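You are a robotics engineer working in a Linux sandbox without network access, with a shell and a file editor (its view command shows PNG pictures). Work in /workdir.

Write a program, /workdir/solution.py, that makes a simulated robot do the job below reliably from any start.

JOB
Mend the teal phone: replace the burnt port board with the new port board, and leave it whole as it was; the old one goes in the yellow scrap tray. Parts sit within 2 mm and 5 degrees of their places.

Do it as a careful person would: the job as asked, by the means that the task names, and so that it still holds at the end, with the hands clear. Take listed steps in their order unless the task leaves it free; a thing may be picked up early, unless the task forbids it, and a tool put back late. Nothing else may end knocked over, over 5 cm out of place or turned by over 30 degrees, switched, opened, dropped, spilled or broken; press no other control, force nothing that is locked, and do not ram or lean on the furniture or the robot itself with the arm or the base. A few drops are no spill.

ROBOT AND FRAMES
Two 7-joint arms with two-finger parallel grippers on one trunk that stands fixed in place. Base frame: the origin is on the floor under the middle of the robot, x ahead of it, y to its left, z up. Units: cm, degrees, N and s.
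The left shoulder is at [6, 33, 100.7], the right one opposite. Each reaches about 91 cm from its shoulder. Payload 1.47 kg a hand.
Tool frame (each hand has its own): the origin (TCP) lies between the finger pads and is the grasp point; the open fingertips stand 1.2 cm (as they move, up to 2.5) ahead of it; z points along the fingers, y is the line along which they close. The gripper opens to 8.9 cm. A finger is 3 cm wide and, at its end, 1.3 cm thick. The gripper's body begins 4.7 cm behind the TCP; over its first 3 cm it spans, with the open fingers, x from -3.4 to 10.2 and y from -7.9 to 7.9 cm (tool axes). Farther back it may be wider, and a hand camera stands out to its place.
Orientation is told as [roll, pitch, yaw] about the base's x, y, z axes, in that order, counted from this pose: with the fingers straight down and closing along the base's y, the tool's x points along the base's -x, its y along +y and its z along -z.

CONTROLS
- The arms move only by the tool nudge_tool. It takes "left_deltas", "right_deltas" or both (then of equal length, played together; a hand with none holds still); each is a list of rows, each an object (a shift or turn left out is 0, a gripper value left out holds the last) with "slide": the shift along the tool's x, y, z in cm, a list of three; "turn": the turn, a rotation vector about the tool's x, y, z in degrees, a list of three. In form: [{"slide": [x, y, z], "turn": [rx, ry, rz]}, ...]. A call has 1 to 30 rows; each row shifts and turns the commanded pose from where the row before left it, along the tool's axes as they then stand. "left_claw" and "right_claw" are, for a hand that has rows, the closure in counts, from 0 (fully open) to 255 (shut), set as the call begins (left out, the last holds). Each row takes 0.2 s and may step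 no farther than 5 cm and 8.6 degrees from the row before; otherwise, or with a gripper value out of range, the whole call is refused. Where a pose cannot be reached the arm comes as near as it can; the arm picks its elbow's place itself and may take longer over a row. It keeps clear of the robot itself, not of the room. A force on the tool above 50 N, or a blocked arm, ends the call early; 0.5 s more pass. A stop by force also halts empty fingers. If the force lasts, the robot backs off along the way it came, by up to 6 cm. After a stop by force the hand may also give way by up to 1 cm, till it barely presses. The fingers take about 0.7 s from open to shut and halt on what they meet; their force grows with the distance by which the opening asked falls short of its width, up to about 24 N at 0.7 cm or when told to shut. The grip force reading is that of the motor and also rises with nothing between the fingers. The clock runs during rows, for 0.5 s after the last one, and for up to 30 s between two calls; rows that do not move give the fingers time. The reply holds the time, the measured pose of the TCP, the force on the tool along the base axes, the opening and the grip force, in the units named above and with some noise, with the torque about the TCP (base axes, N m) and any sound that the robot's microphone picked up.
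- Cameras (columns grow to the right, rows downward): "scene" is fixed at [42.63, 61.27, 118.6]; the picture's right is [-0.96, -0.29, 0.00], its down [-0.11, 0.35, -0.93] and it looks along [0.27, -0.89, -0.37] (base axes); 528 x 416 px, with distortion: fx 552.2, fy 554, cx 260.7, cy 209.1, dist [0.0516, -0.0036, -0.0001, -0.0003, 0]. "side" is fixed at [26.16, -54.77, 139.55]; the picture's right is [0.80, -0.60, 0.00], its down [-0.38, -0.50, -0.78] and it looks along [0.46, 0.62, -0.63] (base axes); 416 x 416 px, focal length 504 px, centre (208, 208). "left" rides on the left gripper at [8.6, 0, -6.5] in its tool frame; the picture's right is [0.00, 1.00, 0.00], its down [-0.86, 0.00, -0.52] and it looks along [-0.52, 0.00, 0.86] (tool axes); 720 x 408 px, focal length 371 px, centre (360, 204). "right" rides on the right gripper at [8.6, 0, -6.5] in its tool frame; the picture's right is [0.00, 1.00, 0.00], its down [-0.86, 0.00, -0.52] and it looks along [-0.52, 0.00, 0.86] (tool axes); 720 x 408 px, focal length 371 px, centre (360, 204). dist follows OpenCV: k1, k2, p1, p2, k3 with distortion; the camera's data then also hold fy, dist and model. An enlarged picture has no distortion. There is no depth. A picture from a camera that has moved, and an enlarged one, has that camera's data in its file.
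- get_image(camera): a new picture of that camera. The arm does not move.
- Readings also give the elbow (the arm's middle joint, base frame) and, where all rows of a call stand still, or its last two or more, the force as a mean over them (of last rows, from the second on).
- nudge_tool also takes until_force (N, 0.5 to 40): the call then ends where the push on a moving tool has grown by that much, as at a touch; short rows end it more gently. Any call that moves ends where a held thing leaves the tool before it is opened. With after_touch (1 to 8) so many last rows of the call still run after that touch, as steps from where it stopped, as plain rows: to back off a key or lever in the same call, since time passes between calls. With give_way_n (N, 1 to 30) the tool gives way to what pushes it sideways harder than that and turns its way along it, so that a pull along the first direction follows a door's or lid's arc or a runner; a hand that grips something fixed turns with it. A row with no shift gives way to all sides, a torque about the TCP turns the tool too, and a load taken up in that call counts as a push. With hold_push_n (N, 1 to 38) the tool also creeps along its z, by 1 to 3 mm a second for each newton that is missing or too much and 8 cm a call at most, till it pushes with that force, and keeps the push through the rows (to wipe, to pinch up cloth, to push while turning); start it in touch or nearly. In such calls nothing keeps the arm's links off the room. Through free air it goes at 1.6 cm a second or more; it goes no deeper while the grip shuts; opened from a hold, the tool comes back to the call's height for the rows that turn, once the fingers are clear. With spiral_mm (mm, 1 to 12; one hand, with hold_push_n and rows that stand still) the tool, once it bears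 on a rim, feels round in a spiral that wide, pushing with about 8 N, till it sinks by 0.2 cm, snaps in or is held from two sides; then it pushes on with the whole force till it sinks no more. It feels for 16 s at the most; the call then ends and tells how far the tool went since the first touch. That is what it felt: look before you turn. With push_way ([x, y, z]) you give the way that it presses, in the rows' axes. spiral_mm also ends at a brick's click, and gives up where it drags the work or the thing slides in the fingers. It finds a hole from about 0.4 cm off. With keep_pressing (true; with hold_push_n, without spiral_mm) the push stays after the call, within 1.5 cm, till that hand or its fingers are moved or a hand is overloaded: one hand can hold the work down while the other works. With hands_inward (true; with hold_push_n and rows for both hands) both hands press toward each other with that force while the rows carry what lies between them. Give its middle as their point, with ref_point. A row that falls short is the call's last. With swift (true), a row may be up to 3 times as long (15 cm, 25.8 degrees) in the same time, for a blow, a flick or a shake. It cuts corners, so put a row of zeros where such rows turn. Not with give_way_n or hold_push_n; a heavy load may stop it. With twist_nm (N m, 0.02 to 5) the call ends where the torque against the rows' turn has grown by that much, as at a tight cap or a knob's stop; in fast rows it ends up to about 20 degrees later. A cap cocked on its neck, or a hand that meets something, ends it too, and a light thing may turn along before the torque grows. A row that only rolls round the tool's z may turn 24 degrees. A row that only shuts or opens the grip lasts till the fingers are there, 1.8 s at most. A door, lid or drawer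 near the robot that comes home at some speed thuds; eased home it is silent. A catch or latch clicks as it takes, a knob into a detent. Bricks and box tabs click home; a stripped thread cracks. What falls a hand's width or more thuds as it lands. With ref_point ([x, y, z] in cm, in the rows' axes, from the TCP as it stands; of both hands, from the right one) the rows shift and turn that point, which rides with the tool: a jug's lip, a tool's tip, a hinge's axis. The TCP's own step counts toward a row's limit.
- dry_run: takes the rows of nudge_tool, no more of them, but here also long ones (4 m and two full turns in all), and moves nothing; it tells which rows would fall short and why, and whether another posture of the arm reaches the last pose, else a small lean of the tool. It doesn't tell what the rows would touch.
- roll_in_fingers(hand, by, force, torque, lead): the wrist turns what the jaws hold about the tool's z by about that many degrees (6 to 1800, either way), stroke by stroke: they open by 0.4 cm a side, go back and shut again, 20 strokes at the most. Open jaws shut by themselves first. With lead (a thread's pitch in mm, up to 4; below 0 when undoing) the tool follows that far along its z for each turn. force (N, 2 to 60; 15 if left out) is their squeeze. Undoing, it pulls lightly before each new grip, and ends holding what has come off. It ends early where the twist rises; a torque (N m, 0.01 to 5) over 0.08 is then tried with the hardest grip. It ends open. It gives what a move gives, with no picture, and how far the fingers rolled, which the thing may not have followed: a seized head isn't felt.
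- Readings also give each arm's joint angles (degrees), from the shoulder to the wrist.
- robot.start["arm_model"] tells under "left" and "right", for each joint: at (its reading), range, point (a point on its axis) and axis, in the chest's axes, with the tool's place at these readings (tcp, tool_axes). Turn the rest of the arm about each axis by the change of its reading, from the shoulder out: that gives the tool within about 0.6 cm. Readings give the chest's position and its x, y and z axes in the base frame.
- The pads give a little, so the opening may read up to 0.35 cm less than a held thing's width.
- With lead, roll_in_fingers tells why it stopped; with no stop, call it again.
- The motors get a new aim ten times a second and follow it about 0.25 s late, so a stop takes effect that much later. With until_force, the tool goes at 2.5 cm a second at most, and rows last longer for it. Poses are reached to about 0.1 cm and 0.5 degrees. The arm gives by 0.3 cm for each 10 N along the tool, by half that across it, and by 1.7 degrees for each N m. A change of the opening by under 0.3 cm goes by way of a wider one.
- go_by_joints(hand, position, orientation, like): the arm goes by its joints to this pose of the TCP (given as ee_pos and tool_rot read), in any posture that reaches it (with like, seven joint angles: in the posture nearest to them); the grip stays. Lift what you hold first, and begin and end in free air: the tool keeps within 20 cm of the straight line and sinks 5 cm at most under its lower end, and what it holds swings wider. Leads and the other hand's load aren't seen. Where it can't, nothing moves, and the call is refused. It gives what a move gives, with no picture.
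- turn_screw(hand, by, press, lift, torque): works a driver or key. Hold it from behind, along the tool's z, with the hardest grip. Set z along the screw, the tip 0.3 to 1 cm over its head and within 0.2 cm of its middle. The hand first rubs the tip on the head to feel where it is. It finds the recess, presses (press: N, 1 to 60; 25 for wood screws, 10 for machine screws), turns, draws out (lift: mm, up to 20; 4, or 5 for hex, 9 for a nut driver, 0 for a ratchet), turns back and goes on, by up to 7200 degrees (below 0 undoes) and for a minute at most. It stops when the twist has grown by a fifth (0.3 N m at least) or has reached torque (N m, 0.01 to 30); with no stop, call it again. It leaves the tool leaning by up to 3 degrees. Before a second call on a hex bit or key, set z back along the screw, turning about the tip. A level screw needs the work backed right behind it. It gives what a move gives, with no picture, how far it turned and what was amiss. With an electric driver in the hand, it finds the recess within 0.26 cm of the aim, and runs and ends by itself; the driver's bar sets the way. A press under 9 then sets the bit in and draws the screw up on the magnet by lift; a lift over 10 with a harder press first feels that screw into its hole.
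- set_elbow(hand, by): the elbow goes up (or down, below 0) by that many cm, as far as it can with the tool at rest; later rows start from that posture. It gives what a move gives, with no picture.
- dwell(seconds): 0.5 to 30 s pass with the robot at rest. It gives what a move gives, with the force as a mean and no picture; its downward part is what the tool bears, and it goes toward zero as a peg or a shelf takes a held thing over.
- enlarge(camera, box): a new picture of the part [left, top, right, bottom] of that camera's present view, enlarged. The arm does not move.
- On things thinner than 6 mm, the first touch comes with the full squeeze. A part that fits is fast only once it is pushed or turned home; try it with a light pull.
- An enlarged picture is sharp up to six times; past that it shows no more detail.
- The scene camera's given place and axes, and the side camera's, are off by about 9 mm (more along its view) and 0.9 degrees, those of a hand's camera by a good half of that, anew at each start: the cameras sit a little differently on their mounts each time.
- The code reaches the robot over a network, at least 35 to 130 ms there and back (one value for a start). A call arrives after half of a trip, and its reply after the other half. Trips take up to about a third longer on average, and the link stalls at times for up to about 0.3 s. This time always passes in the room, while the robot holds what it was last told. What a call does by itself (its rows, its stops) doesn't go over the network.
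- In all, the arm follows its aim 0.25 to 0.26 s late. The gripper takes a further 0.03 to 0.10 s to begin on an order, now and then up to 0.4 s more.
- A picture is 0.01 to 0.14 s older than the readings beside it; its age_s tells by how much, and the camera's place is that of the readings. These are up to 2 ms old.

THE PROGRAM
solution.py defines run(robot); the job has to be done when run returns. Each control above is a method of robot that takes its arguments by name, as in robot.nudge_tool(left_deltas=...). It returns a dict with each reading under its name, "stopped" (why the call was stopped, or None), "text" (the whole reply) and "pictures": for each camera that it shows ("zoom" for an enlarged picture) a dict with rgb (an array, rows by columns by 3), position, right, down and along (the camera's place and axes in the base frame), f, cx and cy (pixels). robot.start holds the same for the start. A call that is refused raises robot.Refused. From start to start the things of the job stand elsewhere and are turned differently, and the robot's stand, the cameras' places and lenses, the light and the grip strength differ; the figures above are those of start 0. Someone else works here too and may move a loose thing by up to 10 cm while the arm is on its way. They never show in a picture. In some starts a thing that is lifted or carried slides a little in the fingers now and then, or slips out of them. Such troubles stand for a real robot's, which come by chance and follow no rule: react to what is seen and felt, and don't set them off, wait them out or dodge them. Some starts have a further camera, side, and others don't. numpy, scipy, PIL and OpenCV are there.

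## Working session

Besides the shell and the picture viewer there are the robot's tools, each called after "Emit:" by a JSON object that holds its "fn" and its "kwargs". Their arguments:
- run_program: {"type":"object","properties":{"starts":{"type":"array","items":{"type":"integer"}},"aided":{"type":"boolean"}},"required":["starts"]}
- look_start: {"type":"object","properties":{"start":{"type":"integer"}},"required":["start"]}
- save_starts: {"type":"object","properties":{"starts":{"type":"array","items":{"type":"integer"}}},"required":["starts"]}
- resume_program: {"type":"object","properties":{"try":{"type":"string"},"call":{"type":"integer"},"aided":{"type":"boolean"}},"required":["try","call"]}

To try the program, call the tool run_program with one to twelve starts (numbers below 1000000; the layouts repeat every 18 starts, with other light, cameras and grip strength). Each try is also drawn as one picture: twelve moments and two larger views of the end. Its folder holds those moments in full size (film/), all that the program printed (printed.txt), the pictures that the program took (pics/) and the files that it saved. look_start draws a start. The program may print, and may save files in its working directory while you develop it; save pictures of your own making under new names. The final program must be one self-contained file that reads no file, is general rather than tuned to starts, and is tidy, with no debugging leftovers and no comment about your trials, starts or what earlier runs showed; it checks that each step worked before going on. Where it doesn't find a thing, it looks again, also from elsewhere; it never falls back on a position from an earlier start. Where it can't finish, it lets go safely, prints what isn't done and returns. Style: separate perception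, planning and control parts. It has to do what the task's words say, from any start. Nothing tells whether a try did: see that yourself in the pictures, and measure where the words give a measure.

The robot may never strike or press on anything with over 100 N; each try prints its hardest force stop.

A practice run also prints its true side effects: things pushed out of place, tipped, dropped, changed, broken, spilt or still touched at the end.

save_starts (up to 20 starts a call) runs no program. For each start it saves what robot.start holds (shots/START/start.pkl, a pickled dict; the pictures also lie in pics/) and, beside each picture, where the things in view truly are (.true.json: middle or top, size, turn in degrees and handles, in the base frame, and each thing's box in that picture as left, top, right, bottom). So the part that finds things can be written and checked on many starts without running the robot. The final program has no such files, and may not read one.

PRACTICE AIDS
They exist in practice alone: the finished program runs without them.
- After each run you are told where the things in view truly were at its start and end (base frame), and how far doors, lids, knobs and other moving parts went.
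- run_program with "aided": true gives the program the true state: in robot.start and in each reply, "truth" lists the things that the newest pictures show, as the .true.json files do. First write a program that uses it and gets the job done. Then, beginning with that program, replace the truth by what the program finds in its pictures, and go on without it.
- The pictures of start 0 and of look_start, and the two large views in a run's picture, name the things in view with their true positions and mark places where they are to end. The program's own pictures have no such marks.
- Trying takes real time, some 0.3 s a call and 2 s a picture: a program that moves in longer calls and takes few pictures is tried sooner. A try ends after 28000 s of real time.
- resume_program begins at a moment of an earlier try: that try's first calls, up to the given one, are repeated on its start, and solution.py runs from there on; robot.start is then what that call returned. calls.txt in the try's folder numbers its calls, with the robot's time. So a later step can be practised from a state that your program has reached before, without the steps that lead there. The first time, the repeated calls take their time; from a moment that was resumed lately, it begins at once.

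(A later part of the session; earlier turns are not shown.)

```bash
cd /workdir; cat src/30_perception.py
```

```text
# ======================================================================
# Perception
# ======================================================================

LIKELY, SURE = 0.45, 0.65
LEANS = ((22, 0), (-22, 0), (0, 18), (0, -18), (48, 0), (-48, 0), (0, 42), (0, -42))


class Eye:
    """How far a hand camera truly sits from its given place, and the colour cast that it has."""

    LEEWAY = (0.5,) * 6

    def __init__(self):
        self.error, self.cast = np.zeros(6), np.zeros(3)
        self.calibrated = False

    def balance(self, view):
        """Learns the cast from the fingers in a wide picture."""
        shades = shade(view.rgb[cv2.erode(1 - view.open_part, np.ones((25, 25))) > 0])
        self.cast = (np.median(shades, axis=0) - shade(FINGER_COLOUR)) * (1, 1, 0)


class View:
    """One picture of a hand camera."""

    def __init__(self, picture, tool, eye, opening):
        self.mount, self.eye, self.focal = tool @ CAMERA_MOUNT, eye, picture["f"]
        self.centre = np.array([picture["cx"], picture["cy"]]) - 0.5
        self.rgb = cv2.GaussianBlur(np.asarray(picture["rgb"], np.float32), (0, 0), 0.7)
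        self.size = np.array(self.rgb.shape[1::-1])
        fingers = finger_boxes(opening - 0.1, opening, margin=0.2)
        self.screens = [(tool, fingers)]
        self.open_part = np.ones(self.rgb.shape[:2], np.float32)
        for box in fingers:
            corners, _ = self.project(tool, corners_of([box]))
            cv2.fillConvexPoly(self.open_part, cv2.convexHull(corners.astype(np.int32)), 0)

    @property
    def camera(self):
        return nudged(self.mount, self.eye.error)

    def project(self, frame, points):
        """The pixels and depths of points given in a frame."""
        seen = apply(inverse(self.camera) @ frame, points)
        depth = np.maximum(seen[..., 2], 1.0)
        return self.centre + self.focal * seen[..., :2] / depth[..., None], depth

    def shows(self, frame, points, border=3):
        """Which points lie in the picture and not behind a finger or another known thing."""
        pixels, _ = self.project(frame, points)
        shown = ((pixels > border) & (pixels < self.size - 1 - border)).all(1)
        for place, boxes in self.screens:
            shown &= ~screened(apply(inverse(place) @ frame, points), (inverse(place) @ self.camera)[:3, 3], boxes)
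        return shown


def sample(image, pixels, beyond=cv2.BORDER_REPLICATE):
    """The image's values at rows and columns of pixels."""
    return cv2.remap(image, pixels.astype(np.float32), None, cv2.INTER_LINEAR, borderMode=beyond)


Edges = namedtuple("Edges", "view index planes found")


def find_edges(view, shape, place, span):
    """Looks for each of the shape's edge points up to span (cm) to either side of where it is expected.

    An edge that is found gives a plane through the camera, in which that point has to lie.
    """
    index = shape.edges_seen_from((inverse(place) @ view.camera)[:3, 3])
    index = index[view.shows(place, shape.points[index], border=8)]
    if not len(index):
        return Edges(view, index, np.zeros((0, 3)), np.zeros(0, bool))
    points, outward = shape.points[index], shape.outward[index]
    pixels, depth = view.project(place, points)
    along = view.project(place, points + 0.1 * np.cross(UP, outward))[0] - pixels
    normals = along[:, ::-1] * (1, -1) / (np.linalg.norm(along, axis=1, keepdims=True) + 1e-9)
    inward = np.where(shape.printed[index], 0, shape.face[index])[:, None] * UP + outward
    normals *= -np.sign(((view.project(place, points - 0.1 * inward)[0] - pixels) * normals).sum(1))[:, None]
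    reach = max(3.0, span * view.focal / depth.mean())
    offsets = np.arange(-math.ceil(reach) - 5, math.ceil(reach) + 6)
    profile = sample(view.rgb, pixels[:, None] + offsets[:, None] * normals[:, None])
    shades = shade(profile)
    unlike = unlikeness(shades, shape.shades[index][:, None])
    inner, outer = unlike[:, 2:-8], unlike[:, 8:-2]
    step = np.linalg.norm(shades[:, 7:-3] - shades[:, 3:-7], axis=2)
    score = step * np.exp(-(inner / 0.55) ** 2) * np.clip((outer - inner) / 0.15 + 0.3, 0, 1)
    best = np.argmax(score * np.exp(-0.5 * (offsets[5:-5] / reach) ** 2), axis=1)
    rows = np.arange(len(index))
    window = best[:, None] + np.arange(2, 9)
    slope = np.linalg.norm(np.diff(profile[rows[:, None], window], axis=1), axis=2) ** 2 + 1e-6
    shift = (slope * (offsets[window[:, :-1]] + 0.5)).sum(1) / slope.sum(1)
    planes = np.c_[normals, -(((pixels - view.centre) * normals).sum(1) + shift) / view.focal]
    return Edges(view, index, planes, score[rows, best] > 0.06)


def edge_gaps(edges, shape, place):
    """How far each edge point is from its plane, and how that changes as the place or the camera is nudged."""
    to_camera = inverse(edges.view.camera) @ place
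    points = shape.points[edges.index]
    seen, planes = apply(to_camera, points), edges.planes @ to_camera[:3, :3]
    slopes = np.c_[planes, np.radians(np.cross(points, planes)),
                   -edges.planes, -np.radians(np.cross(seen, edges.planes))]
    return (seen * edges.planes).sum(1), slopes


Fit = namedtuple("Fit", "place quality")
FREE = (3, 3, 3, 30, 30, 30)
LEVEL = (3, 3, 3, 0.01, 0.01, 30)
LYING = (3, 3, 0.01, 0.01, 0.01, 30)


def align(shape, place, guess, sets, scales, leeway, calibrate):
    """Moves the shape, and with calibrate the camera too, till its edge points lie in their planes."""
    eye = sets[0].view.eye
    firmness = 1 / np.r_[leeway, eye.LEEWAY if calibrate else np.full(6, 1e-6)] ** 2
    found = np.concatenate([edges.found for edges in sets])
    for scale in scales:
        gaps, slopes = map(np.concatenate, zip(*(edge_gaps(edges, shape, place) for edges in sets)))
        weighted = slopes.T * found * (scale / (scale ** 2 + gaps ** 2)) ** 2
        offset = np.r_[difference(guess, place), eye.error * calibrate]
        change = -np.linalg.solve(weighted @ slopes + np.diag(firmness), weighted @ gaps + firmness * offset)
        place = nudged(place, change[:6])
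        eye.error = eye.error + change[6:] * calibrate
    weights = np.concatenate([shape.weights[edges.index] for edges in sets])
    return Fit(place, float(weights @ (found & (np.abs(gaps) < 2 * scales[-1])) / (weights.sum() + 2)))


def fit(shape, guess, views, leeway=FREE, span=None, calibrate=False):
    """Where the views show the shape, up to span from the guess; the quality is the share of edges that agree.

    leeway tells how far it may lie from the guess, along and about its own axes.
    """
    best = Fit(guess, 0.0)
    for reach in np.geomspace(span or 0.25 + 0.1 * shape.radius, 0.06 + 0.007 * shape.radius, 4):
        sets = [find_edges(view, shape, best.place, reach) for view in views]
        best = align(shape, best.place, guess, sets, reach / np.array([2, 3, 4]), leeway, calibrate)
    return best


def best_of(*fits):
    return max(fits, key=lambda found: found.quality)


def either_way_round(shape, guesses, views, leeway=FREE):
    """The best fit from any of the guesses, each also tried turned end for end."""
    guesses = [nudged(guess, (0, 0, 0, 0, 0, yaw)) for guess in guesses for yaw in (0, 180)]
    return best_of(*(fit(shape, guess, views, leeway) for guess in guesses))


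def identify(shape, views, guess, heights):
    """How the shape lies in close views: as guessed, or else anywhere near and any way that it can lie."""
    leeway, leans = (FREE, LEANS) if shape.holds else (LYING, ())
    best = either_way_round(shape, [guess], views, leeway)
    if best.quality < SURE:
        guesses = [candidate.place for flipped in shape.flips
                   for candidate in scan(shape, views, guess[:3, 3], 3, heights, (flipped,))[:1]]
        guesses += [nudged(place, (0, 0, 0, *lean, 0)) for place in guesses for lean in leans]
        best = best_of(best, *(either_way_round(shape, [place], views, leeway) for place in guesses))
    if best.quality < SURE:
        guesses = [nudged(best.place, (x, y, 0, 0, 0, 0)) for x, y in ((1, 0), (-1, 0), (0, 1), (0, -1))]
        best = best_of(best, *(fit(shape, place, views, leeway) for place in guesses))
    if is_flipped(best.place):
        # From below a part shows little but its outline, and that fits it the right way up as well.
        turned_over = nudged(best.place, (0, 0, sum(shape.blocks[0].z), 0, 180, 0))
        best = best_of(Fit(best.place, 0.9 * best.quality), either_way_round(shape, [turned_over], views))
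    level = levelled(best.place)
    if shape.holds and norm(difference(best.place, level)[3:]) < 1 + 4 / shape.radius:
        return fit(shape, level, views, LEVEL, span=0.15)
    return best


def calibrate_eye(shape, views, guess):
    """Finds the camera's true mount, and the shape's place, from views of a level shape from all round."""
    sets = []
    for view in views:
        guesses = [candidate.place for candidate in scan(shape, [view], guess[:3, 3], 3, [shape.lowest(guess)])[:1]]
        own = either_way_round(shape, guesses + [guess], [view])
        if own.quality > LIKELY and norm(difference(own.place, guess)[3:]) < 20:
            sets.append(find_edges(view, shape, own.place, 0.1))
    if len(sets) < 5:
        return Fit(guess, 0.0)
    place = align(shape, guess, guess, sets, np.geomspace(2, 0.03, 10), LEVEL, True).place
    return fit(shape, levelled(place), views, LEVEL, span=0.15, calibrate=True)


def ground_grid(centre, reach, cell, height):
    """Points of a level square, in rows along y and columns along x."""
    steps = np.arange(-(count := round(reach / cell)), count + 1) * cell
    return np.stack(np.broadcast_arrays(centre[0] + steps, centre[1] + steps[:, None], height), -1)


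def top_view(view, grid):
    """The shades that a view shows at a grid's points, and where it shows any."""
    pixels, _ = view.project(np.eye(4), grid)
    return shade(sample(view.rgb, pixels)) - view.eye.cast, sample(view.open_part, pixels, cv2.BORDER_CONSTANT) > 0.9


def likeness(shape, views, grid):
    """For each of the shape's colours, how much each point of the grid looks like it in the views.

    A dull colour has to show some of its tint, as that is all that tells it from grey or black.
    """
    total, count, models = 0.0, 0.3, shade(shape.colours)[:, None, None]
    for shades, shown in (top_view(view, grid) for view in views):
        tinted = np.clip(1 + 60 * ((shades - 0.45 * models) * models)[..., :2].sum(-1), 0, 1)
        total, count = total + np.exp(-(unlikeness(shades, models) / 0.3) ** 2) * tinted * shown, count + shown
    return (total / count).astype(np.float32)


def match(layers, stencil, yaw):
    """How well the stencil, turned by yaw, matches at each point: the main colour must, the others should."""
    half = len(stencil) // 2
    spin = cv2.getRotationMatrix2D((half, half), -yaw, 1)
    main, *others = (cv2.filter2D(layer, -1, cv2.warpAffine(weights, spin, weights.shape))
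                     for layer, weights in zip(layers, np.moveaxis(stencil, 2, 0)) if weights.any())
    return main * (1 - stencil[..., 1:].sum() + sum(others))


Candidate = namedtuple("Candidate", "place score")


def scan(shape, views, centre, reach, heights, flips=(False,)):
    """Where, by its colours, the shape may lie level with its foot at one of the heights; the likeliest first."""
    cell, yaws, found = shape.radius / 9, range(0, 360, 15), []
    for flipped, height in itertools.product(flips, heights):
        top = shape.high[2] - shape.blocks[0].z[0] if flipped else shape.blocks[0].z[1]
        grid = ground_grid(centre, reach + shape.radius, cell, height + top)
        layers, stencil = likeness(shape, views, grid), shape.stencil(cell, flipped)
        scores = np.array([match(layers, stencil, yaw) for yaw in yaws])
        best = scores.max(0)
        for row, column in np.argwhere((best == ndimage.maximum_filter(best, 9)) & (best > 0.1)):
            place = flat(*grid[row, column, :2], height, yaws[scores[:, row, column].argmax()])
            found.append(Candidate(place @ shape.side_up(flipped), best[row, column]))
    kept = []
    for candidate in sorted(found, key=lambda candidate: -candidate.score)[:100]:
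        if all(norm(candidate.place[:2, 3] - other.place[:2, 3]) > shape.radius for other in kept):
            kept.append(candidate)
    return kept


class Mat:
    """Which parts of the work mat round the phone are bare."""

    CELL = 0.5

    def __init__(self, phone, level):
        self.grid = ground_grid(phone[:3, 3], 36, self.CELL, level)
        self.near = np.linalg.norm(self.grid[..., :2] - phone[:2, 3], axis=2) < 15
        self.bare = np.zeros(self.near.shape, bool)
        self.low, self.high = self.grid[0, 0, :2], self.grid[-1, -1, :2]

    def update(self, views):
        seen, bare = np.zeros((2, *self.bare.shape), bool)
        for shades, shown in (top_view(view, self.grid) for view in views):
            if (shown & self.near).sum() > self.near.sum() / 3:
                unlike = (shades - np.median(shades[shown & self.near], axis=0)) * (1, 1, 0.4)
                seen, bare = seen | shown, bare | shown & (np.linalg.norm(unlike, axis=2) < 0.22)
        self.bare = np.where(seen, bare, self.bare)
        if self.bare.any():
            self.low, self.high = np.percentile(self.grid[self.bare][:, :2], (0.5, 99), axis=0)

    def holds(self, place):
        return ((self.low + 2 < place[:2, 3]) & (place[:2, 3] < self.high - 2)).all()
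```

```bash
cd /workdir; cat src/40_planning.py
```

```text
# ======================================================================
# Planning
# ======================================================================

FINGER_GAP = 0.5
SHUT_HAND, OPEN_HAND = (np.r_[finger_boxes(opening, opening, margin=0.1), GRIPPER_BODY] for opening in (0, WIDE_OPEN))
Grip = namedtuple("Grip", "in_hand width cost firm")
Target = namedtuple("Target", "place cost")
Carry = namedtuple("Carry", "arm thing grip target goal", defaults=(None,))
Push = namedtuple("Push", "arm thing start end on_top target goal", defaults=(None,))


class Bench:
    """Where the phone and the loose things were last seen."""

    def __init__(self, phone):
        self.phone, self.level = phone, phone[2, 3] - PHONE_HEIGHT
        self.fast = {COVER, BATTERY, FRAME, BURNT_BOARD}
        self.places = {part: self.seat(part) for part in self.fast}
        self.mat = Mat(phone, self.level)
        self.failed_grips, self.pushes, self.misses_in_a_row = [], [], 0

    def seat(self, part):
        return self.phone @ SEATS[part]

    def note(self, thing, place):
        self.places[thing] = at_height(place, max(place[2, 3], self.level))
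        if thing is NEW_BOARD and tilt_of(place) < 3 and abs(place[2, 3] - self.level - REST.high[2]) < 0.3:
            self.places[REST] = shifted(levelled(place), -UP * REST.high[2])

    def heights(self, thing):
        """The heights at which a thing may lie: on the mat, and a part also on something or on the phone."""
        return self.level + np.array([0, REST.high[2], PHONE_HEIGHT] if thing.holds else [0])

    def obstacles(self, but=None):
        """The boxes of the phone and of the loose things but one, each set with its frame."""
        return [(self.phone, PHONE.boxes)] + [(place, TRAY_WALLS if thing is TRAY else thing.boxes)
                                              for thing, place in self.places.items() if thing is not but]

    def meets(self, frame, boxes, but=None):
        return any(boxes_meet(frame, boxes, *obstacle) for obstacle in self.obstacles(but))

    def is_clear(self, frame, boxes, but=None):
        """Whether the boxes miss every obstacle, the table, and the room behind the mat, where tall things stand."""
        corners = apply(frame, corners_of(boxes))
        return (corners[:, 2].min() > self.level and corners[:, 0].max() < self.mat.high[0] + 12
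                and not self.meets(frame, boxes, but))

    def can_lie(self, thing, place):
        """Whether a place that pictures suggest is possible: not in the air, in the phone or the other board's."""
        centre, twin = thing.centre(place), {NEW_BOARD: BURNT_BOARD, BURNT_BOARD: NEW_BOARD}.get(thing)
        buried = boxes_meet(pose(centre + 0.1 * UP), np.zeros((1, 2, 3)), self.phone, PHONE.boxes)
        taken = twin in self.places and norm((twin.centre(self.places[twin]) - centre) * (1, 1, 3)) < 0.9
        return -0.8 < thing.lowest(place) - self.level < PHONE_HEIGHT + 1.2 and not buried and not taken

    def neighbours(self, part):
        """The loose things that lie within a finger's width of the part."""
        return [thing for thing, place in self.places.items() if thing is not part and thing not in self.fast
                and boxes_meet(self.places[part], np.array([(part.low - 3, part.high + 3)]), place, thing.boxes)]

    def safe_height(self, but=None):
        """The height above which a thing may be carried anywhere."""
        return 0.6 + max(apply(place, corners_of(boxes))[:, 2].max() for place, boxes in self.obstacles(but))

    def room(self, but):
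        """For each cell of the mat, how far it is from anything else; the back is left free for the hand."""
        grid = self.mat.grid
        bare = self.mat.bare & (grid[..., 0] < self.mat.high[0] - 2)
        for place, boxes in self.obstacles(but):
            local = apply(inverse(levelled(place)), grid)[..., :2]
            bare &= ((local < boxes[:, 0, :2].min(0)) | (local > boxes[:, 1, :2].max(0))).any(2)
        return ndimage.distance_transform_edt(np.pad(bare, 1))[1:-1, 1:-1] * Mat.CELL


def viewpoints(arm, point, floor, distance, yaw, slant, sight=CLEAR_SIGHT):
    """Poses within reach and above the floor from which the hand's camera sees the point.

    The first is nearest to the yaw and to the slant of the line of sight that are asked for.
    sight is that line's angle from the fingers' direction, toward them and sideways.
    """
    line = turn((0, -sight[0], 0)) @ turn((sight[1], 0, 0)) @ UP
    options = itertools.product(range(30, 301, 15), range(-10, 41, 10))
    for yaw, slant in sorted(options, key=lambda option: abs(option[0] - yaw) + 3 * abs(option[1] - slant)):
        rotation = turn(UP * arm.sign * yaw) @ turn((0, sight[0] - slant, 0)) @ FINGERS_DOWN
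        position = point - rotation @ (distance * line + CAMERA_MOUNT[:3, 3])
        tool = pose(np.maximum(position, (-np.inf, -np.inf, floor)), rotation)
        if arm.slack(tool) > 1.5:
            yield tool


def lowest_point(part, grip, tool):
    """The height of the lowest point of the hand and of the part in it."""
    hand = apply(tool, corners_of(np.r_[finger_boxes(grip.width, grip.width + 2 * FINGER_GAP), GRIPPER_BODY]))
    return min(part.lowest(tool @ grip.in_hand), hand[:, 2].min())


def overhead(bench, part, grip, tool, more=0.0):
    """The tool's pose raised so that the part and the hand pass over everything."""
    return shifted(tool, UP * (max(bench.safe_height(part) - lowest_point(part, grip, tool), 1.0) + more))


def by_way_of_upright(tool):
    """A hand that leans far is turned about the vertical only once it is upright."""
    return [upright(tool)] if norm(yaw_and_lean(tool)[1]) > 40 else []


def bites(part, grip):
    """Whether both fingers close on at least a millimetre of the part's height."""
    pads = finger_boxes(grip.width - 0.3, grip.width)[::2] - 0.1 * UP
    return all(boxes_meet(grip.in_hand, part.boxes, np.eye(4), pad[None]) for pad in pads)


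def grips(part, flipped, pitches=(0, 7, -7, 20, -20, 35), rolls=(0, 4, -4, 10, -10)):
    """The ways to hold a part; each is a list of the same grip at lesser and lesser depth."""
    face = pose(UP * part.high[2]) if flipped else pose(rotation=FINGERS_DOWN)
    for (rank, hold), yaw, pitch, roll in itertools.product(enumerate(part.holds), (0, 180), pitches, rolls):
        foot = pose((hold.x, hold.y, 0)) @ face @ flat(0, 0, 0, hold.yaw + yaw)
        corner = FINGER_HALF_WIDTH * np.clip(pitch / 30, -1, 1)
        sunk = (FINGER_HALF_WIDTH - abs(corner)) * abs(math.sin(math.radians(pitch)))
        tips = pose(rotation=turn((roll, 0, 0)) @ turn((0, pitch, 0))) @ pose((corner, 0, -tip_reach(hold.width)))
        cost = 6 * (rank > 0) + 12 * (not hold.firm) + rank + abs(pitch) + 2 * abs(roll)
        firm = hold.firm and abs(pitch) < 10 and not roll
        highest = min(0.4 * part.high[2], 0.6 * part.high[2] - hold.width / 2 * abs(math.sin(math.radians(roll))))
        depths = (Grip(inverse(foot @ pose(-UP * (rise + sunk)) @ tips), hold.width, cost + 30 * rise, firm)
                  for rise in np.arange(0.07, highest + 0.01, 0.07))
        if biting := [grip for grip in depths if bites(part, grip)]:
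            yield biting


def has_room(bench, part, tool, width, margin=0.0):
    """Whether the hand can close on the part, and open again, without meeting anything else."""
    return bench.is_clear(tool, np.r_[finger_boxes(width, width + 2 * FINGER_GAP, margin), GRIPPER_BODY], part)


def grip_cost(bench, arm, part, place, grip):
    """How awkward it is to hold the part so at this place; infinite where it can't be done."""
    tool = place @ inverse(grip.in_hand)
    above = shifted(tool, 7 * UP)
    slack = min(arm.slack(stop) for stop in (tool, above, *by_way_of_upright(above)))
    if slack < 0.3 or not has_room(bench, part, tool, grip.width):
        return math.inf
    tight = not has_room(bench, part, tool, grip.width, margin=0.3)
    failures = sum((np.abs(difference(tool, failed)) < (0.8, 0.8, 0.8, 6, 6, 15)).all()
                   for failed in bench.failed_grips)
    return 3 * max(0, 2.5 - slack) + 4 * tight + 5 * failures


def pick_ups(bench, arms, part, options):
    """The cheapest grips by which the part can be taken where it lies; arms gives each arm's own cost."""
    place, ways = bench.places[part], []
    for arm, arm_cost in arms.items():
        own = []
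        for depths in sorted(options, key=lambda depths: depths[0].cost):
            if len(own) < 20 and arm.slack(place @ inverse(depths[0].in_hand)) > 0:
                costs = ((grip_cost(bench, arm, part, place, grip), grip) for grip in depths)
                own += itertools.islice(((arm_cost + grip.cost + cost, arm, grip)
                                         for cost, grip in costs if cost < math.inf), 1)
        ways += own
    return sorted(ways, key=lambda way: way[0])


def best_move(bench, part, ways, targets):
    """The cheapest way to carry the part to one of the targets in one go, or None."""
    best, lowest = None, math.inf
    for (pick_cost, arm, grip), target in sorted(itertools.product(ways, targets),
                                                 key=lambda pair: pair[0][0] + pair[1].cost):
        if pick_cost + target.cost >= lowest:
            break
        yaws = [arm.wound(yaw_and_lean(place @ inverse(grip.in_hand))[0])
                for place in (bench.places[part], target.place)]
        cost = pick_cost + target.cost + 0.04 * abs(yaws[1] - yaws[0])
        if cost < lowest:
            overhang = part.lowest(target.place) - lowest_point(part, grip, target.place @ inverse(grip.in_hand))
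            place = shifted(target.place, UP * 1.1 * overhang)
            if (cost := cost + 10 * overhang + grip_cost(bench, arm, part, place, grip)) < lowest:
                best, lowest = Carry(arm, part, grip, place), cost
    return best


def mat_spots(bench, part, yaws):
    """Places for the part on the bare mat, the same side up as now; they cost more where the fingers are cramped."""
    place, room = bench.places[part], bench.room(part)
    fingers = np.abs(turn(UP * part.holds[0].yaw)[:2, 1]) * (FINGER_GAP + FINGER_THICKNESS)
    cells, side_up = ground_grid((0, 0), part.radius + 2, Mat.CELL, 0), part.side_up(is_flipped(place))
    for yaw in yaws:
        own, wide = (ndimage.minimum_filter(room, footprint=(np.abs(cells @ turn(UP * yaw))[..., :2] <= half).all(2),
                                            mode="constant")[::2, ::2]
                     for half in (part.high[:2], part.high[:2] + fingers))
        for point, margin in zip(bench.mat.grid[::2, ::2][own > 0.9], wide[own > 0.9]):
            cramped = 2.5 * max(0, 3 - margin) + 15 * (margin < 0.9)
            yield Target(flat(*point, yaw) @ side_up, norm(point[:2] - place[:2, 3]) + cramped)


def cheapest(targets, condition, count=60):
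    return list(itertools.islice(filter(condition, sorted(targets, key=lambda target: target.cost)), count))


def reach_test(bench, part):
    """A test whether an arm can take the part's best hold at a spot, and easily reach further places with it."""
    best = [depths[0] for depths in itertools.islice(grips(part, is_flipped(bench.places[part]), [0], [0]), 2)]

    def reaches(arm, spot, *further, margin=0.0):
        return any(all(arm.slack(place @ inverse(grip.in_hand)) > 1.5 for place in (spot, *further))
                   and has_room(bench, part, spot @ inverse(grip.in_hand), grip.width, margin) for grip in best)

    return reaches


class Aside:
    """The goal of lying flat on the mat."""

    words = "onto the mat"

    def __init__(self, bench, part):
        self.bench, self.part, self.things = bench, part, [part]

    def is_met(self):
        place = self.bench.places[self.part]
        return abs(place[2, 2]) > 0.998 and abs(self.part.lowest(place) - self.bench.level) < 0.25

    def targets(self, arms):
        """Spots from which the same hand can put the part back, or else any that it reaches."""
        bench, part = self.bench, self.part
        spots = [Target(spot.place, spot.cost + 3 * (turned != 0))
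                 for turned in (0, 90, -90) for spot in mat_spots(bench, part, [yaw_of(bench.phone) + turned])]
        reaches = reach_test(bench, part)
        return (cheapest(spots, lambda spot: any(reaches(arm, spot.place, bench.seat(part)) for arm in arms))
                or cheapest(spots, lambda spot: any(reaches(arm, spot.place) for arm in arms)))


class InTray(Aside):
    """The goal of lying in the scrap tray."""

    words = "into the scrap tray"

    def __init__(self, bench, part):
        super().__init__(bench, part)
        self.things = [TRAY, part]

    def is_met(self):
        corners = apply(inverse(self.bench.places[TRAY]) @ self.bench.places[self.part], self.part.corners)
        return (np.abs(corners[:, :2]) < TRAY.high[:2] - 0.1).all() and corners[:, 2].min() < TRAY_FLOOR + 0.3

    def targets(self, arms):
        side_up = self.part.side_up(is_flipped(self.bench.places[self.part]))
        return [Target(self.bench.places[TRAY] @ flat(x, y, TRAY_FLOOR, yaw) @ side_up, 3 * math.hypot(x, y))
                for x, y in ((0, 0), (1.5, 0), (-1.5, 0), (0, 0.8), (0, -0.8)) for yaw in range(0, 360, 45)]


class InSeat(Aside):
    """The goal of sitting in its place in the phone; all parts but the board snap in."""

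    words = "into its place"

    def __init__(self, bench, part):
        super().__init__(bench, part)
        self.things = [BURNT_BOARD, part]

    def is_within(self, *limits):
        return (np.abs(difference(self.bench.seat(self.part), self.bench.places[self.part])) < limits).all()

    def is_met(self):
        return (self.part is NEW_BOARD or self.part in self.bench.fast) and self.is_within(0.14, 0.14, 0.18, 2, 2, 3)

    def targets(self, arms):
        return [Target(self.bench.seat(self.part), 0)]


def plan_relay(bench, arms, part, ways, goals):
    """A move to a place on the mat from which one of the arms can go on to a goal, or as near one as it gets."""
    able, reaches = {arm for _, arm, _ in ways}, reach_test(bench, part)
    spots = [Target(spot.place, spot.cost + 1.2 * norm(spot.place[:2, 3] - goals[0].place[:2, 3]))
             for spot in mat_spots(bench, part, range(0, 360, 45))]
    spots = [spot for spot in spots if any(reaches(arm, spot.place) for arm in able)]
    onward = cheapest(spots, lambda spot: any(reaches(arm, spot.place, goal.place) for arm in arms for goal in goals))
    return best_move(bench, part, ways, onward or cheapest(spots, lambda spot: any(
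        reaches(arm, spot.place) and arm.slack_at(goals[0].place[:3, 3]) > -4 for arm in arms)))


def shut_tips_at(arm, point, yaw, lean):
    """The tool's pose that has the shut fingertips at the point, pointing away from the shoulder by lean."""
    rotation = tool_rotation(yaw, lean * unit(np.cross(point - arm.shoulder, UP)))
    edge = np.abs(rotation[2, :2]) @ (FINGER_HALF_WIDTH, FINGER_THICKNESS)
    return pose(point + UP * edge - rotation[:, 2] * tip_reach(0), rotation)


def drags(bench, arm, part, target, lean):
    """Ways to slide the part to the target under the shut fingertips, the best first."""
    place = levelled(bench.places[part])
    top = part.centre(bench.places[part]) + UP * part.high[2] / 2
    change = at_height(target, place[2, 3]) @ inverse(place)
    offsets = sorted(itertools.product((0, -0.8, 0.8, -1.6, 1.6), (0, -1, 1), [0]), key=norm)
    yaws = sorted(yaw_of(place) + np.arange(0, 360, 45), key=lambda yaw: abs(yaw % 360 - 180))
    for offset, yaw in itertools.product(offsets, yaws):
        start = shut_tips_at(arm, top + place[:3, :3] @ offset, yaw, lean)
        to_lower_edge = start[:2, :2] @ np.clip(-8 * start[2, :2], -FINGER_THICKNESS, FINGER_THICKNESS)
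        start = shifted(start, (*-to_lower_edge, 0))
        yield Push(arm, part, start, change @ start, True, target)


def shoves(bench, arm, part, target, lean):
    """Ways to push the part to the target with the side of the shut fingers, the lowest first."""
    place = bench.places[part]
    x, y, _ = (target - place)[:3, 3]
    bearing = math.degrees(math.atan2(y, x))
    course = flat(*part.centre(place)[:2], part.lowest(place), bearing)
    first, last = (apply(inverse(course) @ stop, part.corners)[:, 0].min() - FINGER_HALF_WIDTH
                   for stop in (place, target))
    middle_of_fingers = finger_boxes(0, 0) * (1, 0.6, 1)
    for aside, rise, yaw in itertools.product((0, -1, 1, -2.2, 2.2), np.arange(0.1, 3, 0.2), (bearing, bearing + 180)):
        start = shut_tips_at(arm, apply(course, (first - 0.5, aside, rise)), yaw, lean)
        if boxes_meet(shifted(start, course[:3, :3] @ (1.4, 0, 0.12)), middle_of_fingers, place, part.boxes):
            yield Push(arm, part, start, shifted(start, course[:3, 0] * max(last - first + 0.5, 1.5)), False, target)


def hooks(bench, arm, tray, target, lean):
    """Ways to draw the tray along one of its axes by the wall, with the shut fingers inside it."""
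    place = bench.places[tray]
    way = (target - place)[:3, 3]
    to_wall = np.abs(unit(way) @ place[:3, :3]) @ tray.high - TRAY_WALL - FINGER_HALF_WIDTH
    for yaw in math.degrees(math.atan2(way[1], way[0])) + np.array([0, 180]):
        start = shut_tips_at(arm, place[:3, 3] + UP * (TRAY_FLOOR + BURNT_BOARD.high[2] + 0.2), yaw, lean)
        yield Push(arm, tray, start, shifted(start, way + unit(way) * to_wall), False, target)


def plan_push(kind, bench, arms, part, target):
    """The first push of a kind that one of the arms can make without meeting anything else, or None."""
    for lean, arm in itertools.product((0, 15, 30), sorted(arms, key=arms.get)):
        if -5 < arm.slack(shut_tips_at(arm, bench.places[part][:3, 3], 180, lean)) < (14 if lean else math.inf):
            for push in kind(bench, arm, part, target, lean):
                stops = push.start, shifted(push.start, (push.end - push.start)[:3, 3] / 2), push.end
                if all(arm.slack(shifted(tool, 2 * UP)) > 1 and bench.is_clear(tool, SHUT_HAND, part)
                       for tool in stops):
                    return push
    return None


def ways_out(bench, part):
    """Where a push may take the part along the mat, and which kind of push; each with its cost."""
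    def misses_phone(place):
        return not boxes_meet(shifted(place, 0.2 * UP), part.boxes, bench.phone, PHONE.boxes)

    place = bench.places[part]
    level = shifted(levelled(place), UP * (part.lowest(place) - part.lowest(levelled(place))))
    slippery = part.radius + 1.5 * norm(difference(place, level)[3:])
    options = [(shoves, bearing, 0, 5 * (bearing % 90 > 0)) for bearing in range(0, 360, 45)]
    options += [(drags, bearing, turned, min(slippery, 20) + abs(turned) / 10)
                for bearing in range(0, 360, 30) for turned in (0, -30, 30)]
    for (kind, bearing, turned, cost), distance in itertools.product(options, (1.5, 2.5, 3.5, 5, 7, 10)):
        way = turn(UP * (yaw_of(level) + bearing)) @ (distance, 0, 0)
        ends = (shifted(nudged(start, (0, 0, 0, 0, 0, turned)), way) for start in (level, place))
        halfway, target = shifted(place, way / 2), next(filter(misses_phone, ends), None)
        if target is not None and misses_phone(halfway) and bench.mat.holds(target):
            tried = sum(push.on_top == (kind is drags) and norm((push.target - target)[:2, 3]) < 0.7 * distance
                        for push in bench.pushes)
            stops = [shifted(place, unit(way) * gone) for gone in np.arange(1.2, distance, 1.2)] + [target]
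            crowded = sum(bench.meets(shifted(stop, 0.2 * UP), part.boxes, part) for stop in stops)
            may_topple = unit(way) @ place[:3, 2] > 0.4 and 40 < tilt_of(place) < 80
            if crowded < 4:
                yield cost + distance + 8 * tried + 4 * crowded + 30 * may_topple, kind, target


def plan_way_out(bench, arms, part):
    """A push that brings a leaning or hemmed-in part to where the fingers get round it, or else just elsewhere."""
    place = bench.places[part]
    holds = [depths[-1] for depths in grips(part, is_flipped(place), [0], [0])]
    best, lowest = None, math.inf
    for cost, kind, target in sorted(ways_out(bench, part), key=lambda way: way[0])[:150]:
        if cost < lowest:
            tools = ((target @ inverse(grip.in_hand), grip.width) for grip in holds)
            if not any(max(arm.slack(tool) for arm in arms) > 1.5 and has_room(bench, part, tool, width, margin=0.3)
                       for tool, width in tools):
                cost += 24 - 2.5 * min(norm((target - place)[:2, 3]), 4)
            if cost < lowest and (push := plan_push(kind, bench, arms, part, target)):
                if (cost := cost + arms[push.arm]) < lowest:
                    best, lowest = push, cost
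    return best


def plan_clearing(bench, arms, part):
    """A push that takes a neighbour away from a part that is hemmed in; the tray may be shifted only once."""
    def gap(thing, place):
        centre = apply(inverse(place), part.centre(bench.places[part]))
        return norm(np.maximum(np.abs(centre) - thing.high, 0)[:2])

    kinds, options = {COVER: drags, BATTERY: drags, FRAME: drags}, []
    if all(push.thing is not TRAY for push in bench.pushes):
        kinds[TRAY] = hooks
    for thing, way in itertools.product(bench.neighbours(part), ((3, 0, 0), (-3, 0, 0), (0, 3, 0), (0, -3, 0))):
        place = bench.places[thing]
        target = levelled(place) @ pose(way)
        before, after, lifted = gap(thing, place), gap(thing, target), shifted(target, 0.2 * UP)
        if thing in kinds and after > before + 0.5 and not boxes_meet(lifted, thing.boxes, bench.phone, PHONE.boxes):
            options.append((3 * before - after + bench.meets(lifted, thing.boxes, thing), thing, target))
    pushes = (plan_push(kinds[thing], bench, arms, thing, target)
              for _, thing, target in sorted(options, key=lambda option: option[0]) if bench.mat.holds(target))
    return next(filter(None, pushes), None)


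def stands(bench, arm, part, grip):
    """Places where a part that was taken upside down leans past the vertical, so that it topples the right way up."""
    room = bench.room(part)[::4, ::4]
    for yaw in (40, 65, 90, 270, 295):
        tool = pose(rotation=turn(UP * arm.sign * yaw) @ turn((0, -43, 0)) @ FINGERS_DOWN)
        foot = (*part.centre(tool @ grip.in_hand)[:2], lowest_point(part, grip, tool) - 0.1)
        for point in bench.mat.grid[::4, ::4][room > 2 * part.radius]:
            yield Target(shifted(tool @ grip.in_hand, point - foot), norm(point[:2] - bench.places[part][:2, 3]))


def plan_turn_over(bench, arms, part, ways):
    """A move that turns the part right side up, or else one to a place that leaves the leaning hand room for it."""
    def reaching_out(arm, place, grip):
        tool = place @ inverse(grip.in_hand)
        return tool[:2, 2] @ unit(tool[:2, 3] - arm.shoulder[:2]) > 0.3

    # The part has to jut out past the fingertips, though not so far that only its end is held.
    options = [depths for depths in grips(part, True, [62], [0]) if 3 < apply(depths[0].in_hand, part.middle)[2] < 4]
    for way in pick_ups(bench, arms, part, options):
        _, arm, grip = way
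        if reaching_out(arm, bench.places[part], grip):
            if move := best_move(bench, part, [way], list(stands(bench, arm, part, grip))):
                return move
    return best_move(bench, part, ways, cheapest(mat_spots(bench, part, range(0, 360, 45)), lambda spot: any(
        reaching_out(arm, spot.place, depths[0]) and grip_cost(bench, arm, part, spot.place, depths[0]) < 4.5
        for arm in arms for depths in options), count=12))


def plan_carry(bench, arms, goal):
    """A way to take the part to its goal, or else nearer to it; None if there is none."""
    part, to_seat, flipped = goal.part, isinstance(goal, InSeat), is_flipped(bench.places[goal.part])
    ways = pick_ups(bench, arms, part, list(grips(part, flipped)))
    if not ways:
        return None
    if to_seat and flipped:
        return plan_turn_over(bench, arms, part, ways)
    targets = goal.targets({arm for _, arm, _ in ways})
    if move := best_move(bench, part, [way for way in ways if way[2].firm or not to_seat], targets):
        return move._replace(goal=goal)
    return plan_relay(bench, arms, part, ways, targets[:8]) if targets else None


def plan_move(bench, arms, goal):
    """The part's next move, with the goal if it leads straight there; None if there is no way."""
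    part = goal.part
    if part is NEW_BOARD and goal.is_within(0.6, 0.6, 0.4, 12, 12, 12):
        if move := plan_push(drags, bench, arms, part, bench.seat(part)):
            return move._replace(goal=goal)
    if part not in bench.fast and bench.misses_in_a_row >= 3 and (move := plan_way_out(bench, arms, part)):
        return move
    return plan_carry(bench, arms, goal) or plan_way_out(bench, arms, part) or plan_clearing(bench, arms, part)
```

```bash
cd /workdir; cat src/50_control.py src/60_scout.py
```

```text
# ======================================================================
# Control
# ======================================================================

class Setback(Exception):
    """A step went wrong in a way that a fresh look and another attempt may put right."""


class Unfinished(Exception):
    """The job can't be taken further."""


class Hand:
    """Moves one hand and keeps track of the pose that it was last told to take."""

    def __init__(self, robot, side):
        self.robot, self.side = robot, side
        self.arm, self.eye = Arm(robot.start, side), Eye()
        self.reply = robot.start
        self.aim = self.pose
        self.held_width = None
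        self.snapped = self.stuck = False

    def reading(self, name):
        return self.reply[f"{self.side}_{name}"]

    @property
    def pose(self):
        angles = Rotation.from_euler("xyz", self.reading("tool_rot"), degrees=True)
        return pose(self.reading("ee_pos"), angles.as_matrix() @ FINGERS_DOWN)

    @property
    def opening(self):
        return self.reading("gripper_width")

    def steps(self, start, end, speed):
        """The poses of the rows that lead from start to end, at 0.2 s a row."""
        (yaw0, lean0), (yaw1, lean1) = yaw_and_lean(start), yaw_and_lean(end)
        yaw0, yaw1 = self.arm.wound(yaw0), self.arm.wound(yaw1)
        way = end[:3, 3] - start[:3, 3]
        count = max(1, math.ceil(max(5 * norm(way) / speed, (abs(yaw1 - yaw0) + norm(lean1 - lean0)) / 8.2)))
        return [pose(start[:3, 3] + way * share,
                     tool_rotation(yaw0 + (yaw1 - yaw0) * share, lean0 + (lean1 - lean0) * share))
                for share in np.arange(1, count + 1) / count]

    def move(self, *targets, speed=20.0, rest=0, opening=None, **options):
        """Goes through the targets; tells whether the move was ended by a touch."""
        path = [self.aim]
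        for target in targets:
            path += self.steps(path[-1], target, speed)
        path += [path[-1]] * rest
        if opening is not None:
            options[f"{self.side}_claw"] = round(float(np.interp(opening, OPENINGS, CLAW_COUNTS)))
        return any(self.play(path[first:first + 31], options) for first in range(0, len(path) - 1, 30))

    def play(self, path, options):
        changes = [difference(a, b) for a, b in zip(path, path[1:])]
        rows = [{"slide": change[:3].tolist(), "turn": change[3:].tolist()} for change in changes]
        self.reply = self.robot.nudge_tool(**{f"{self.side}_deltas": rows}, **options)
        text, stopped = self.reply["text"], self.reply["stopped"] or ""
        heard = " ".join(line for line in text.splitlines() if line.startswith("heard"))
        for sound in re.findall("snap|click|pop", heard):
            self.snapped = sound != "pop"
        touched, short = "row's line" in stopped, "out of reach" in text
        if touched or "hold_push_n" in options:
            way = unit(path[-1][:3, 3] - path[0][:3, 3]) if touched else path[-1][:3, 2]
            base = path[0] if touched else path[-1]
            self.aim = shifted(base, way * (way @ (self.pose[:3, 3] - base[:3, 3])))
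        else:
            self.aim = self.pose if stopped or short else path[-1]
        if "left the tool" in stopped or self.held_width and self.opening < self.held_width - 0.25:
            self.held_width = None
            raise Setback("the part slipped out of the fingers")
        if short or stopped and not touched:
            self.stuck = True
            raise Setback(stopped or f"the {self.side} hand fell short")
        return touched

    def go_to(self, station):
        """Goes up, and then by the joints to a pose in free air, in a posture that is good to go on from."""
        (x, y, z, yaw), posture = station
        target = pose((x, self.arm.sign * y, z), tool_rotation(self.arm.sign * yaw))
        if norm(difference(self.pose, target)) < 2:
            return
        if self.aim[2, 3] < z - 9:
            with contextlib.suppress(Setback):
                self.move(shifted(self.aim, (-2, 0, z - 8 - self.aim[2, 3])))
        try:
            self.reply = self.robot.go_by_joints(hand=self.side, position=target[:3, 3].tolist(),
                                                 orientation=[0, 0, self.arm.sign * yaw], like=list(posture))
        except self.robot.Refused:
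            self.move(target)
        self.aim, self.stuck = self.pose, False
        if self.reply["stopped"]:
            raise Setback(self.reply["stopped"])

    def trust_reading(self, share):
        """In free air, moves the tracked aim toward where the hand is measured to be."""
        self.aim = nudged(self.aim, share * difference(self.aim, self.pose))

    def settle(self, target):
        """Goes to the target and corrects what is missed, till that is under a millimetre or the hand touches."""
        for _ in range(6):
            if self.move(target, speed=1.5, until_force=4):
                return
            miss = difference(target, self.pose)
            if norm(miss[:2]) < 0.065 and abs(miss[2]) < 0.08 and norm(miss[3:]) < 0.7:
                return
            self.trust_reading(0.55)

    def lift_off(self, *targets):
        """Goes into free air, where the aim can be told from the reading again after a push."""
        self.move(*targets, speed=5, rest=1)
        if abs(self.aim[2, 3] - self.pose[2, 3]) > 0.12:
            self.trust_reading(1.0)

    def press(self, force):
        self.move(rest=5, hold_push_n=force)

    def feel_round(self, radius):
        """Pushes lightly while going round in a widening spiral and back, so that a part finds its way in."""
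        turns = np.linspace(0, 1, 25)[1:]
        spiral = radius * turns * np.exp(6j * np.pi * turns)
        self.move(*(shifted(self.aim, (point.real, point.imag, 0)) for point in spiral), self.aim,
                  rest=2, hold_push_n=3)

    def squeeze(self, width):
        """Grips a thing of that width; small things more gently."""
        self.move(rest=3, opening=width - (0.4 if width < 2 else 0.8))
        if abs(self.opening - width) > 0.22 or self.reading("gripper_force") < 3:
            self.release(width)
            raise Setback("the fingers missed the part")
        self.held_width, self.snapped = self.opening, False

    def release(self, width):
        self.held_width = None
        self.move(rest=3, opening=width + 2 * FINGER_GAP)

    def look(self, point=None, radius=math.inf):
        """A picture, enlarged so that it just holds the radius round the point."""
        if point is not None:
            x, y, depth = apply(inverse(nudged(self.pose @ CAMERA_MOUNT, self.eye.error)), point)
            lens = self.robot.start["pictures"][self.side]
            size = np.array(lens["rgb"].shape[1::-1])
            share = max(2 * lens["f"] * radius / depth / size[1], 1 / 6)
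            if share < 0.9:
                middle = np.array([lens["cx"], lens["cy"]]) + lens["f"] * np.array([x, y]) / depth
                corner = np.clip(middle - size * share / 2, 0, size * (1 - share))
                box = np.r_[corner, corner + size * share].round().astype(int).tolist()
                return self.view(self.robot.enlarge(camera=self.side, box=box)["pictures"]["zoom"])
        return self.view(self.robot.get_image(camera=self.side)["pictures"][self.side])

    def view(self, picture):
        return View(picture, self.pose, self.eye, self.opening)


class Hands:
    """The two hands; one works while the other is parked."""

    def __init__(self, robot):
        self.both = [Hand(robot, side) for side in ("left", "right")]
        self.working = None

    def use(self, arm):
        hand, other = sorted(self.both, key=lambda hand: hand.arm is not arm)
        if hand is not self.working:
            other.go_to(PARKED)
            self.working = hand
            hand.go_to(READY)
        return hand

    def use_for(self, point, slack):
        """Keeps to the working hand if it has that much reach left at the point."""
        if self.working and self.working.arm.slack_at(point) > slack:
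            return self.working
        return self.use(max((hand.arm for hand in self.both), key=lambda arm: arm.slack_at(point)))


class Scout:
    """Takes the pictures that tell where things are, and keeps the bench up to date."""

    # Distance, yaw, slant and line of sight; they differ widely so that every error of the mount shows.
    CALIBRATION_VIEWS = ((17, 30, 30, (15, 0)), (27, 75, 10, (36, 20)), (15, 105, 40, (40, 0)),
                         (23, 135, 0, (12, -25)), (19, 180, 30, (38, 0)), (28, 210, 20, (15, 25)),
                         (17, 255, 0, (20, 0)), (24, 285, 30, (30, -20)))
    AHEAD = np.array([62.0, 0.0, 75.0])

    def __init__(self, hands):
        self.hands, self.bench = hands, None
        self.known, self.lost = set(), set()

    def view_from(self, point, radius, *station):
        """A list of one picture of the point; an empty one if no such view is within reach."""
        hand, floor = self.hands.working, 3.5 + (self.bench.safe_height() if self.bench else point[2] + 2)
        tool = next((tool for tool in viewpoints(hand.arm, point, floor, *station)
                     if not self.bench or self.bench.is_clear(tool, OPEN_HAND)), None)
        if tool is None:
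            return []
        via = [at_height(hand.aim, floor)] if hand.aim[2, 3] < floor - 0.5 else []
        hand.move(*via, tool, rest=2, opening=WIDE_OPEN)
        return [hand.look(point, radius)]

    def overview(self, point, distance):
        self.hands.use_for(point, slack=-10)
        return [view for side in (-1, 1)
                for view in self.view_from(point + (0, side * distance / 6, 0), math.inf, distance, 180, 0)]

    def survey_mat(self):
        views = self.overview(self.bench.phone[:3, 3] + (5, 0, -PHONE_HEIGHT), 36)
        self.bench.mat.update(views)
        self.known.add(self.bench.mat)
        return views

    def calibrate(self, thing, guess, heights):
        """Learns the working camera's mount from a thing that lies level; gives the thing's place, or None."""
        eye = self.hands.working.eye
        views = self.view_from(thing.centre(guess), thing.radius + 3, 18 + thing.radius, 180, 0)
        rough = identify(thing, views, guess, heights) if views else Fit(guess, 0.0)
        if rough.quality < LIKELY or tilt_of(rough.place) > 12:
            return None
        for station in self.CALIBRATION_VIEWS:
            views += self.view_from(thing.centre(rough.place), thing.radius + 2, *station)
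        found = calibrate_eye(thing, views, levelled(rough.place))
        eye.calibrated = found.quality > LIKELY
        eye.error *= eye.calibrated
        return found.place if eye.calibrated else None

    def prepare_camera(self):
        """Calibrates the working camera if it isn't yet, on the largest part that lies near enough."""
        hand, bench = self.hands.working, self.bench
        for part in (COVER, FRAME, BATTERY, NEW_BOARD):
            if not hand.eye.calibrated and part in bench.places and hand.arm.slack_at(bench.places[part][:3, 3]) > -4:
                self.calibrate(part, bench.places[part], bench.heights(part))

    def examine(self, thing, guess):
        """Looks closely at a guessed place; gives the thing's exact place, or None if it isn't there."""
        centre = thing.centre(guess)
        hand = self.hands.use_for(centre, slack=-8)
        if self.bench is None:
            return self.calibrate(thing, guess, guess[2, 3] + np.array([-2, 0, 2]))
        self.prepare_camera()
        yaw = np.clip(abs(hand.arm.wound(yaw_and_lean(hand.aim)[0])), 70, 260)
        views = [view for aside, slant in ((-40, 30), (0, 0), (40, 30))
                 for view in self.view_from(centre, thing.radius + 1, 15 + 1.1 * thing.radius, yaw + aside, slant)]
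        for view in views:
            view.screens.append((self.bench.phone, PHONE_BODY))
        found = identify(thing, views, guess, self.bench.heights(thing)) if views else Fit(guess, 0.0)
        return found.place if found.quality > LIKELY and self.bench.can_lie(thing, found.place) else None

    def lookouts(self, first):
        """Wide pictures, each set with its middle and reach: of one place, and then of the whole bench."""
        yield self.overview(first, 24), first, 12
        for x, y in itertools.product((3, -10), (0, -24, 24)):
            point = np.r_[self.AHEAD[:2] + (x, y), first[2]]
            yield self.overview(point, 33), point, 22

    def search(self, thing, pictures, heights, flips=(False,)):
        """Goes through sets of wide pictures, and looks closely at what is likeliest in each."""
        for views, centre, reach in pictures:
            candidates = scan(thing, views, centre, reach, heights, flips) if views else []
            for guess, score in candidates[:3]:
                if score > 0.6 * candidates[0].score and (place := self.examine(thing, guess)) is not None:
                    return place
        raise Unfinished(f"the {thing.name} was not found")

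    def locate(self, thing):
        """Brings a thing's place up to date, looking where it was last and then farther off."""
        bench = self.bench
        last = bench.places[thing]
        place = None if thing in self.lost else self.examine(thing, last)
        if place is None:
            flips = thing.flips if thing in self.lost else (False,)
            place = self.search(thing, self.lookouts(np.r_[last[:2, 3], bench.level]), bench.heights(thing), flips)
        bench.note(thing, place)
        for other in bench.neighbours(thing) if thing in self.lost else ():
            if other not in self.known and (place := self.examine(other, bench.places[other])) is not None:
                bench.note(other, place)
                self.known.add(other)
        self.known.add(thing)
        self.lost.discard(thing)

    def lose(self, part):
        """Notes that a part may be anywhere and any way up, and may have shifted other loose things."""
        self.lost.add(part)
        self.known &= self.bench.fast

    def confirm(self, thing):
        """Checks from where the hand is that a thing still lies where it was seen."""
        place = self.bench.places[thing]
        found = fit(thing, place, [self.hands.working.look(thing.centre(place), thing.radius + 0.6)], LYING)
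        if found.quality < 0.6 * LIKELY or norm(found.place[:3, 3] - place[:3, 3]) > 0.3 + 0.04 * thing.radius:
            self.known.discard(thing)
            raise Setback(f"the {thing.name} is no longer where it was")

    def find_everything(self):
        """Finds the phone exactly, and the tray and the new board well enough to keep clear of them."""
        views = [hand.view(hand.robot.start["pictures"][hand.side]) for hand in self.hands.both]
        for view in views:
            view.eye.balance(view)
        pictures = itertools.chain([(views, self.AHEAD, 33)], self.lookouts(self.AHEAD))
        self.bench = bench = Bench(levelled(self.search(COVER, pictures, self.AHEAD[2] + np.arange(-11, 12, 2))))
        self.known = set(bench.places)
        views, centre = self.survey_mat(), np.r_[bench.phone[:2, 3], bench.level]
        for thing, height in ((TRAY, bench.level), (NEW_BOARD, bench.level + REST.high[2])):
            likeliest = [place for place, score in scan(thing, views, centre, 34, [height])[:1] if score > 0.15]
            bench.note(thing, likeliest[0] if likeliest else self.search(thing, self.lookouts(centre), [height]))
        return bench
```

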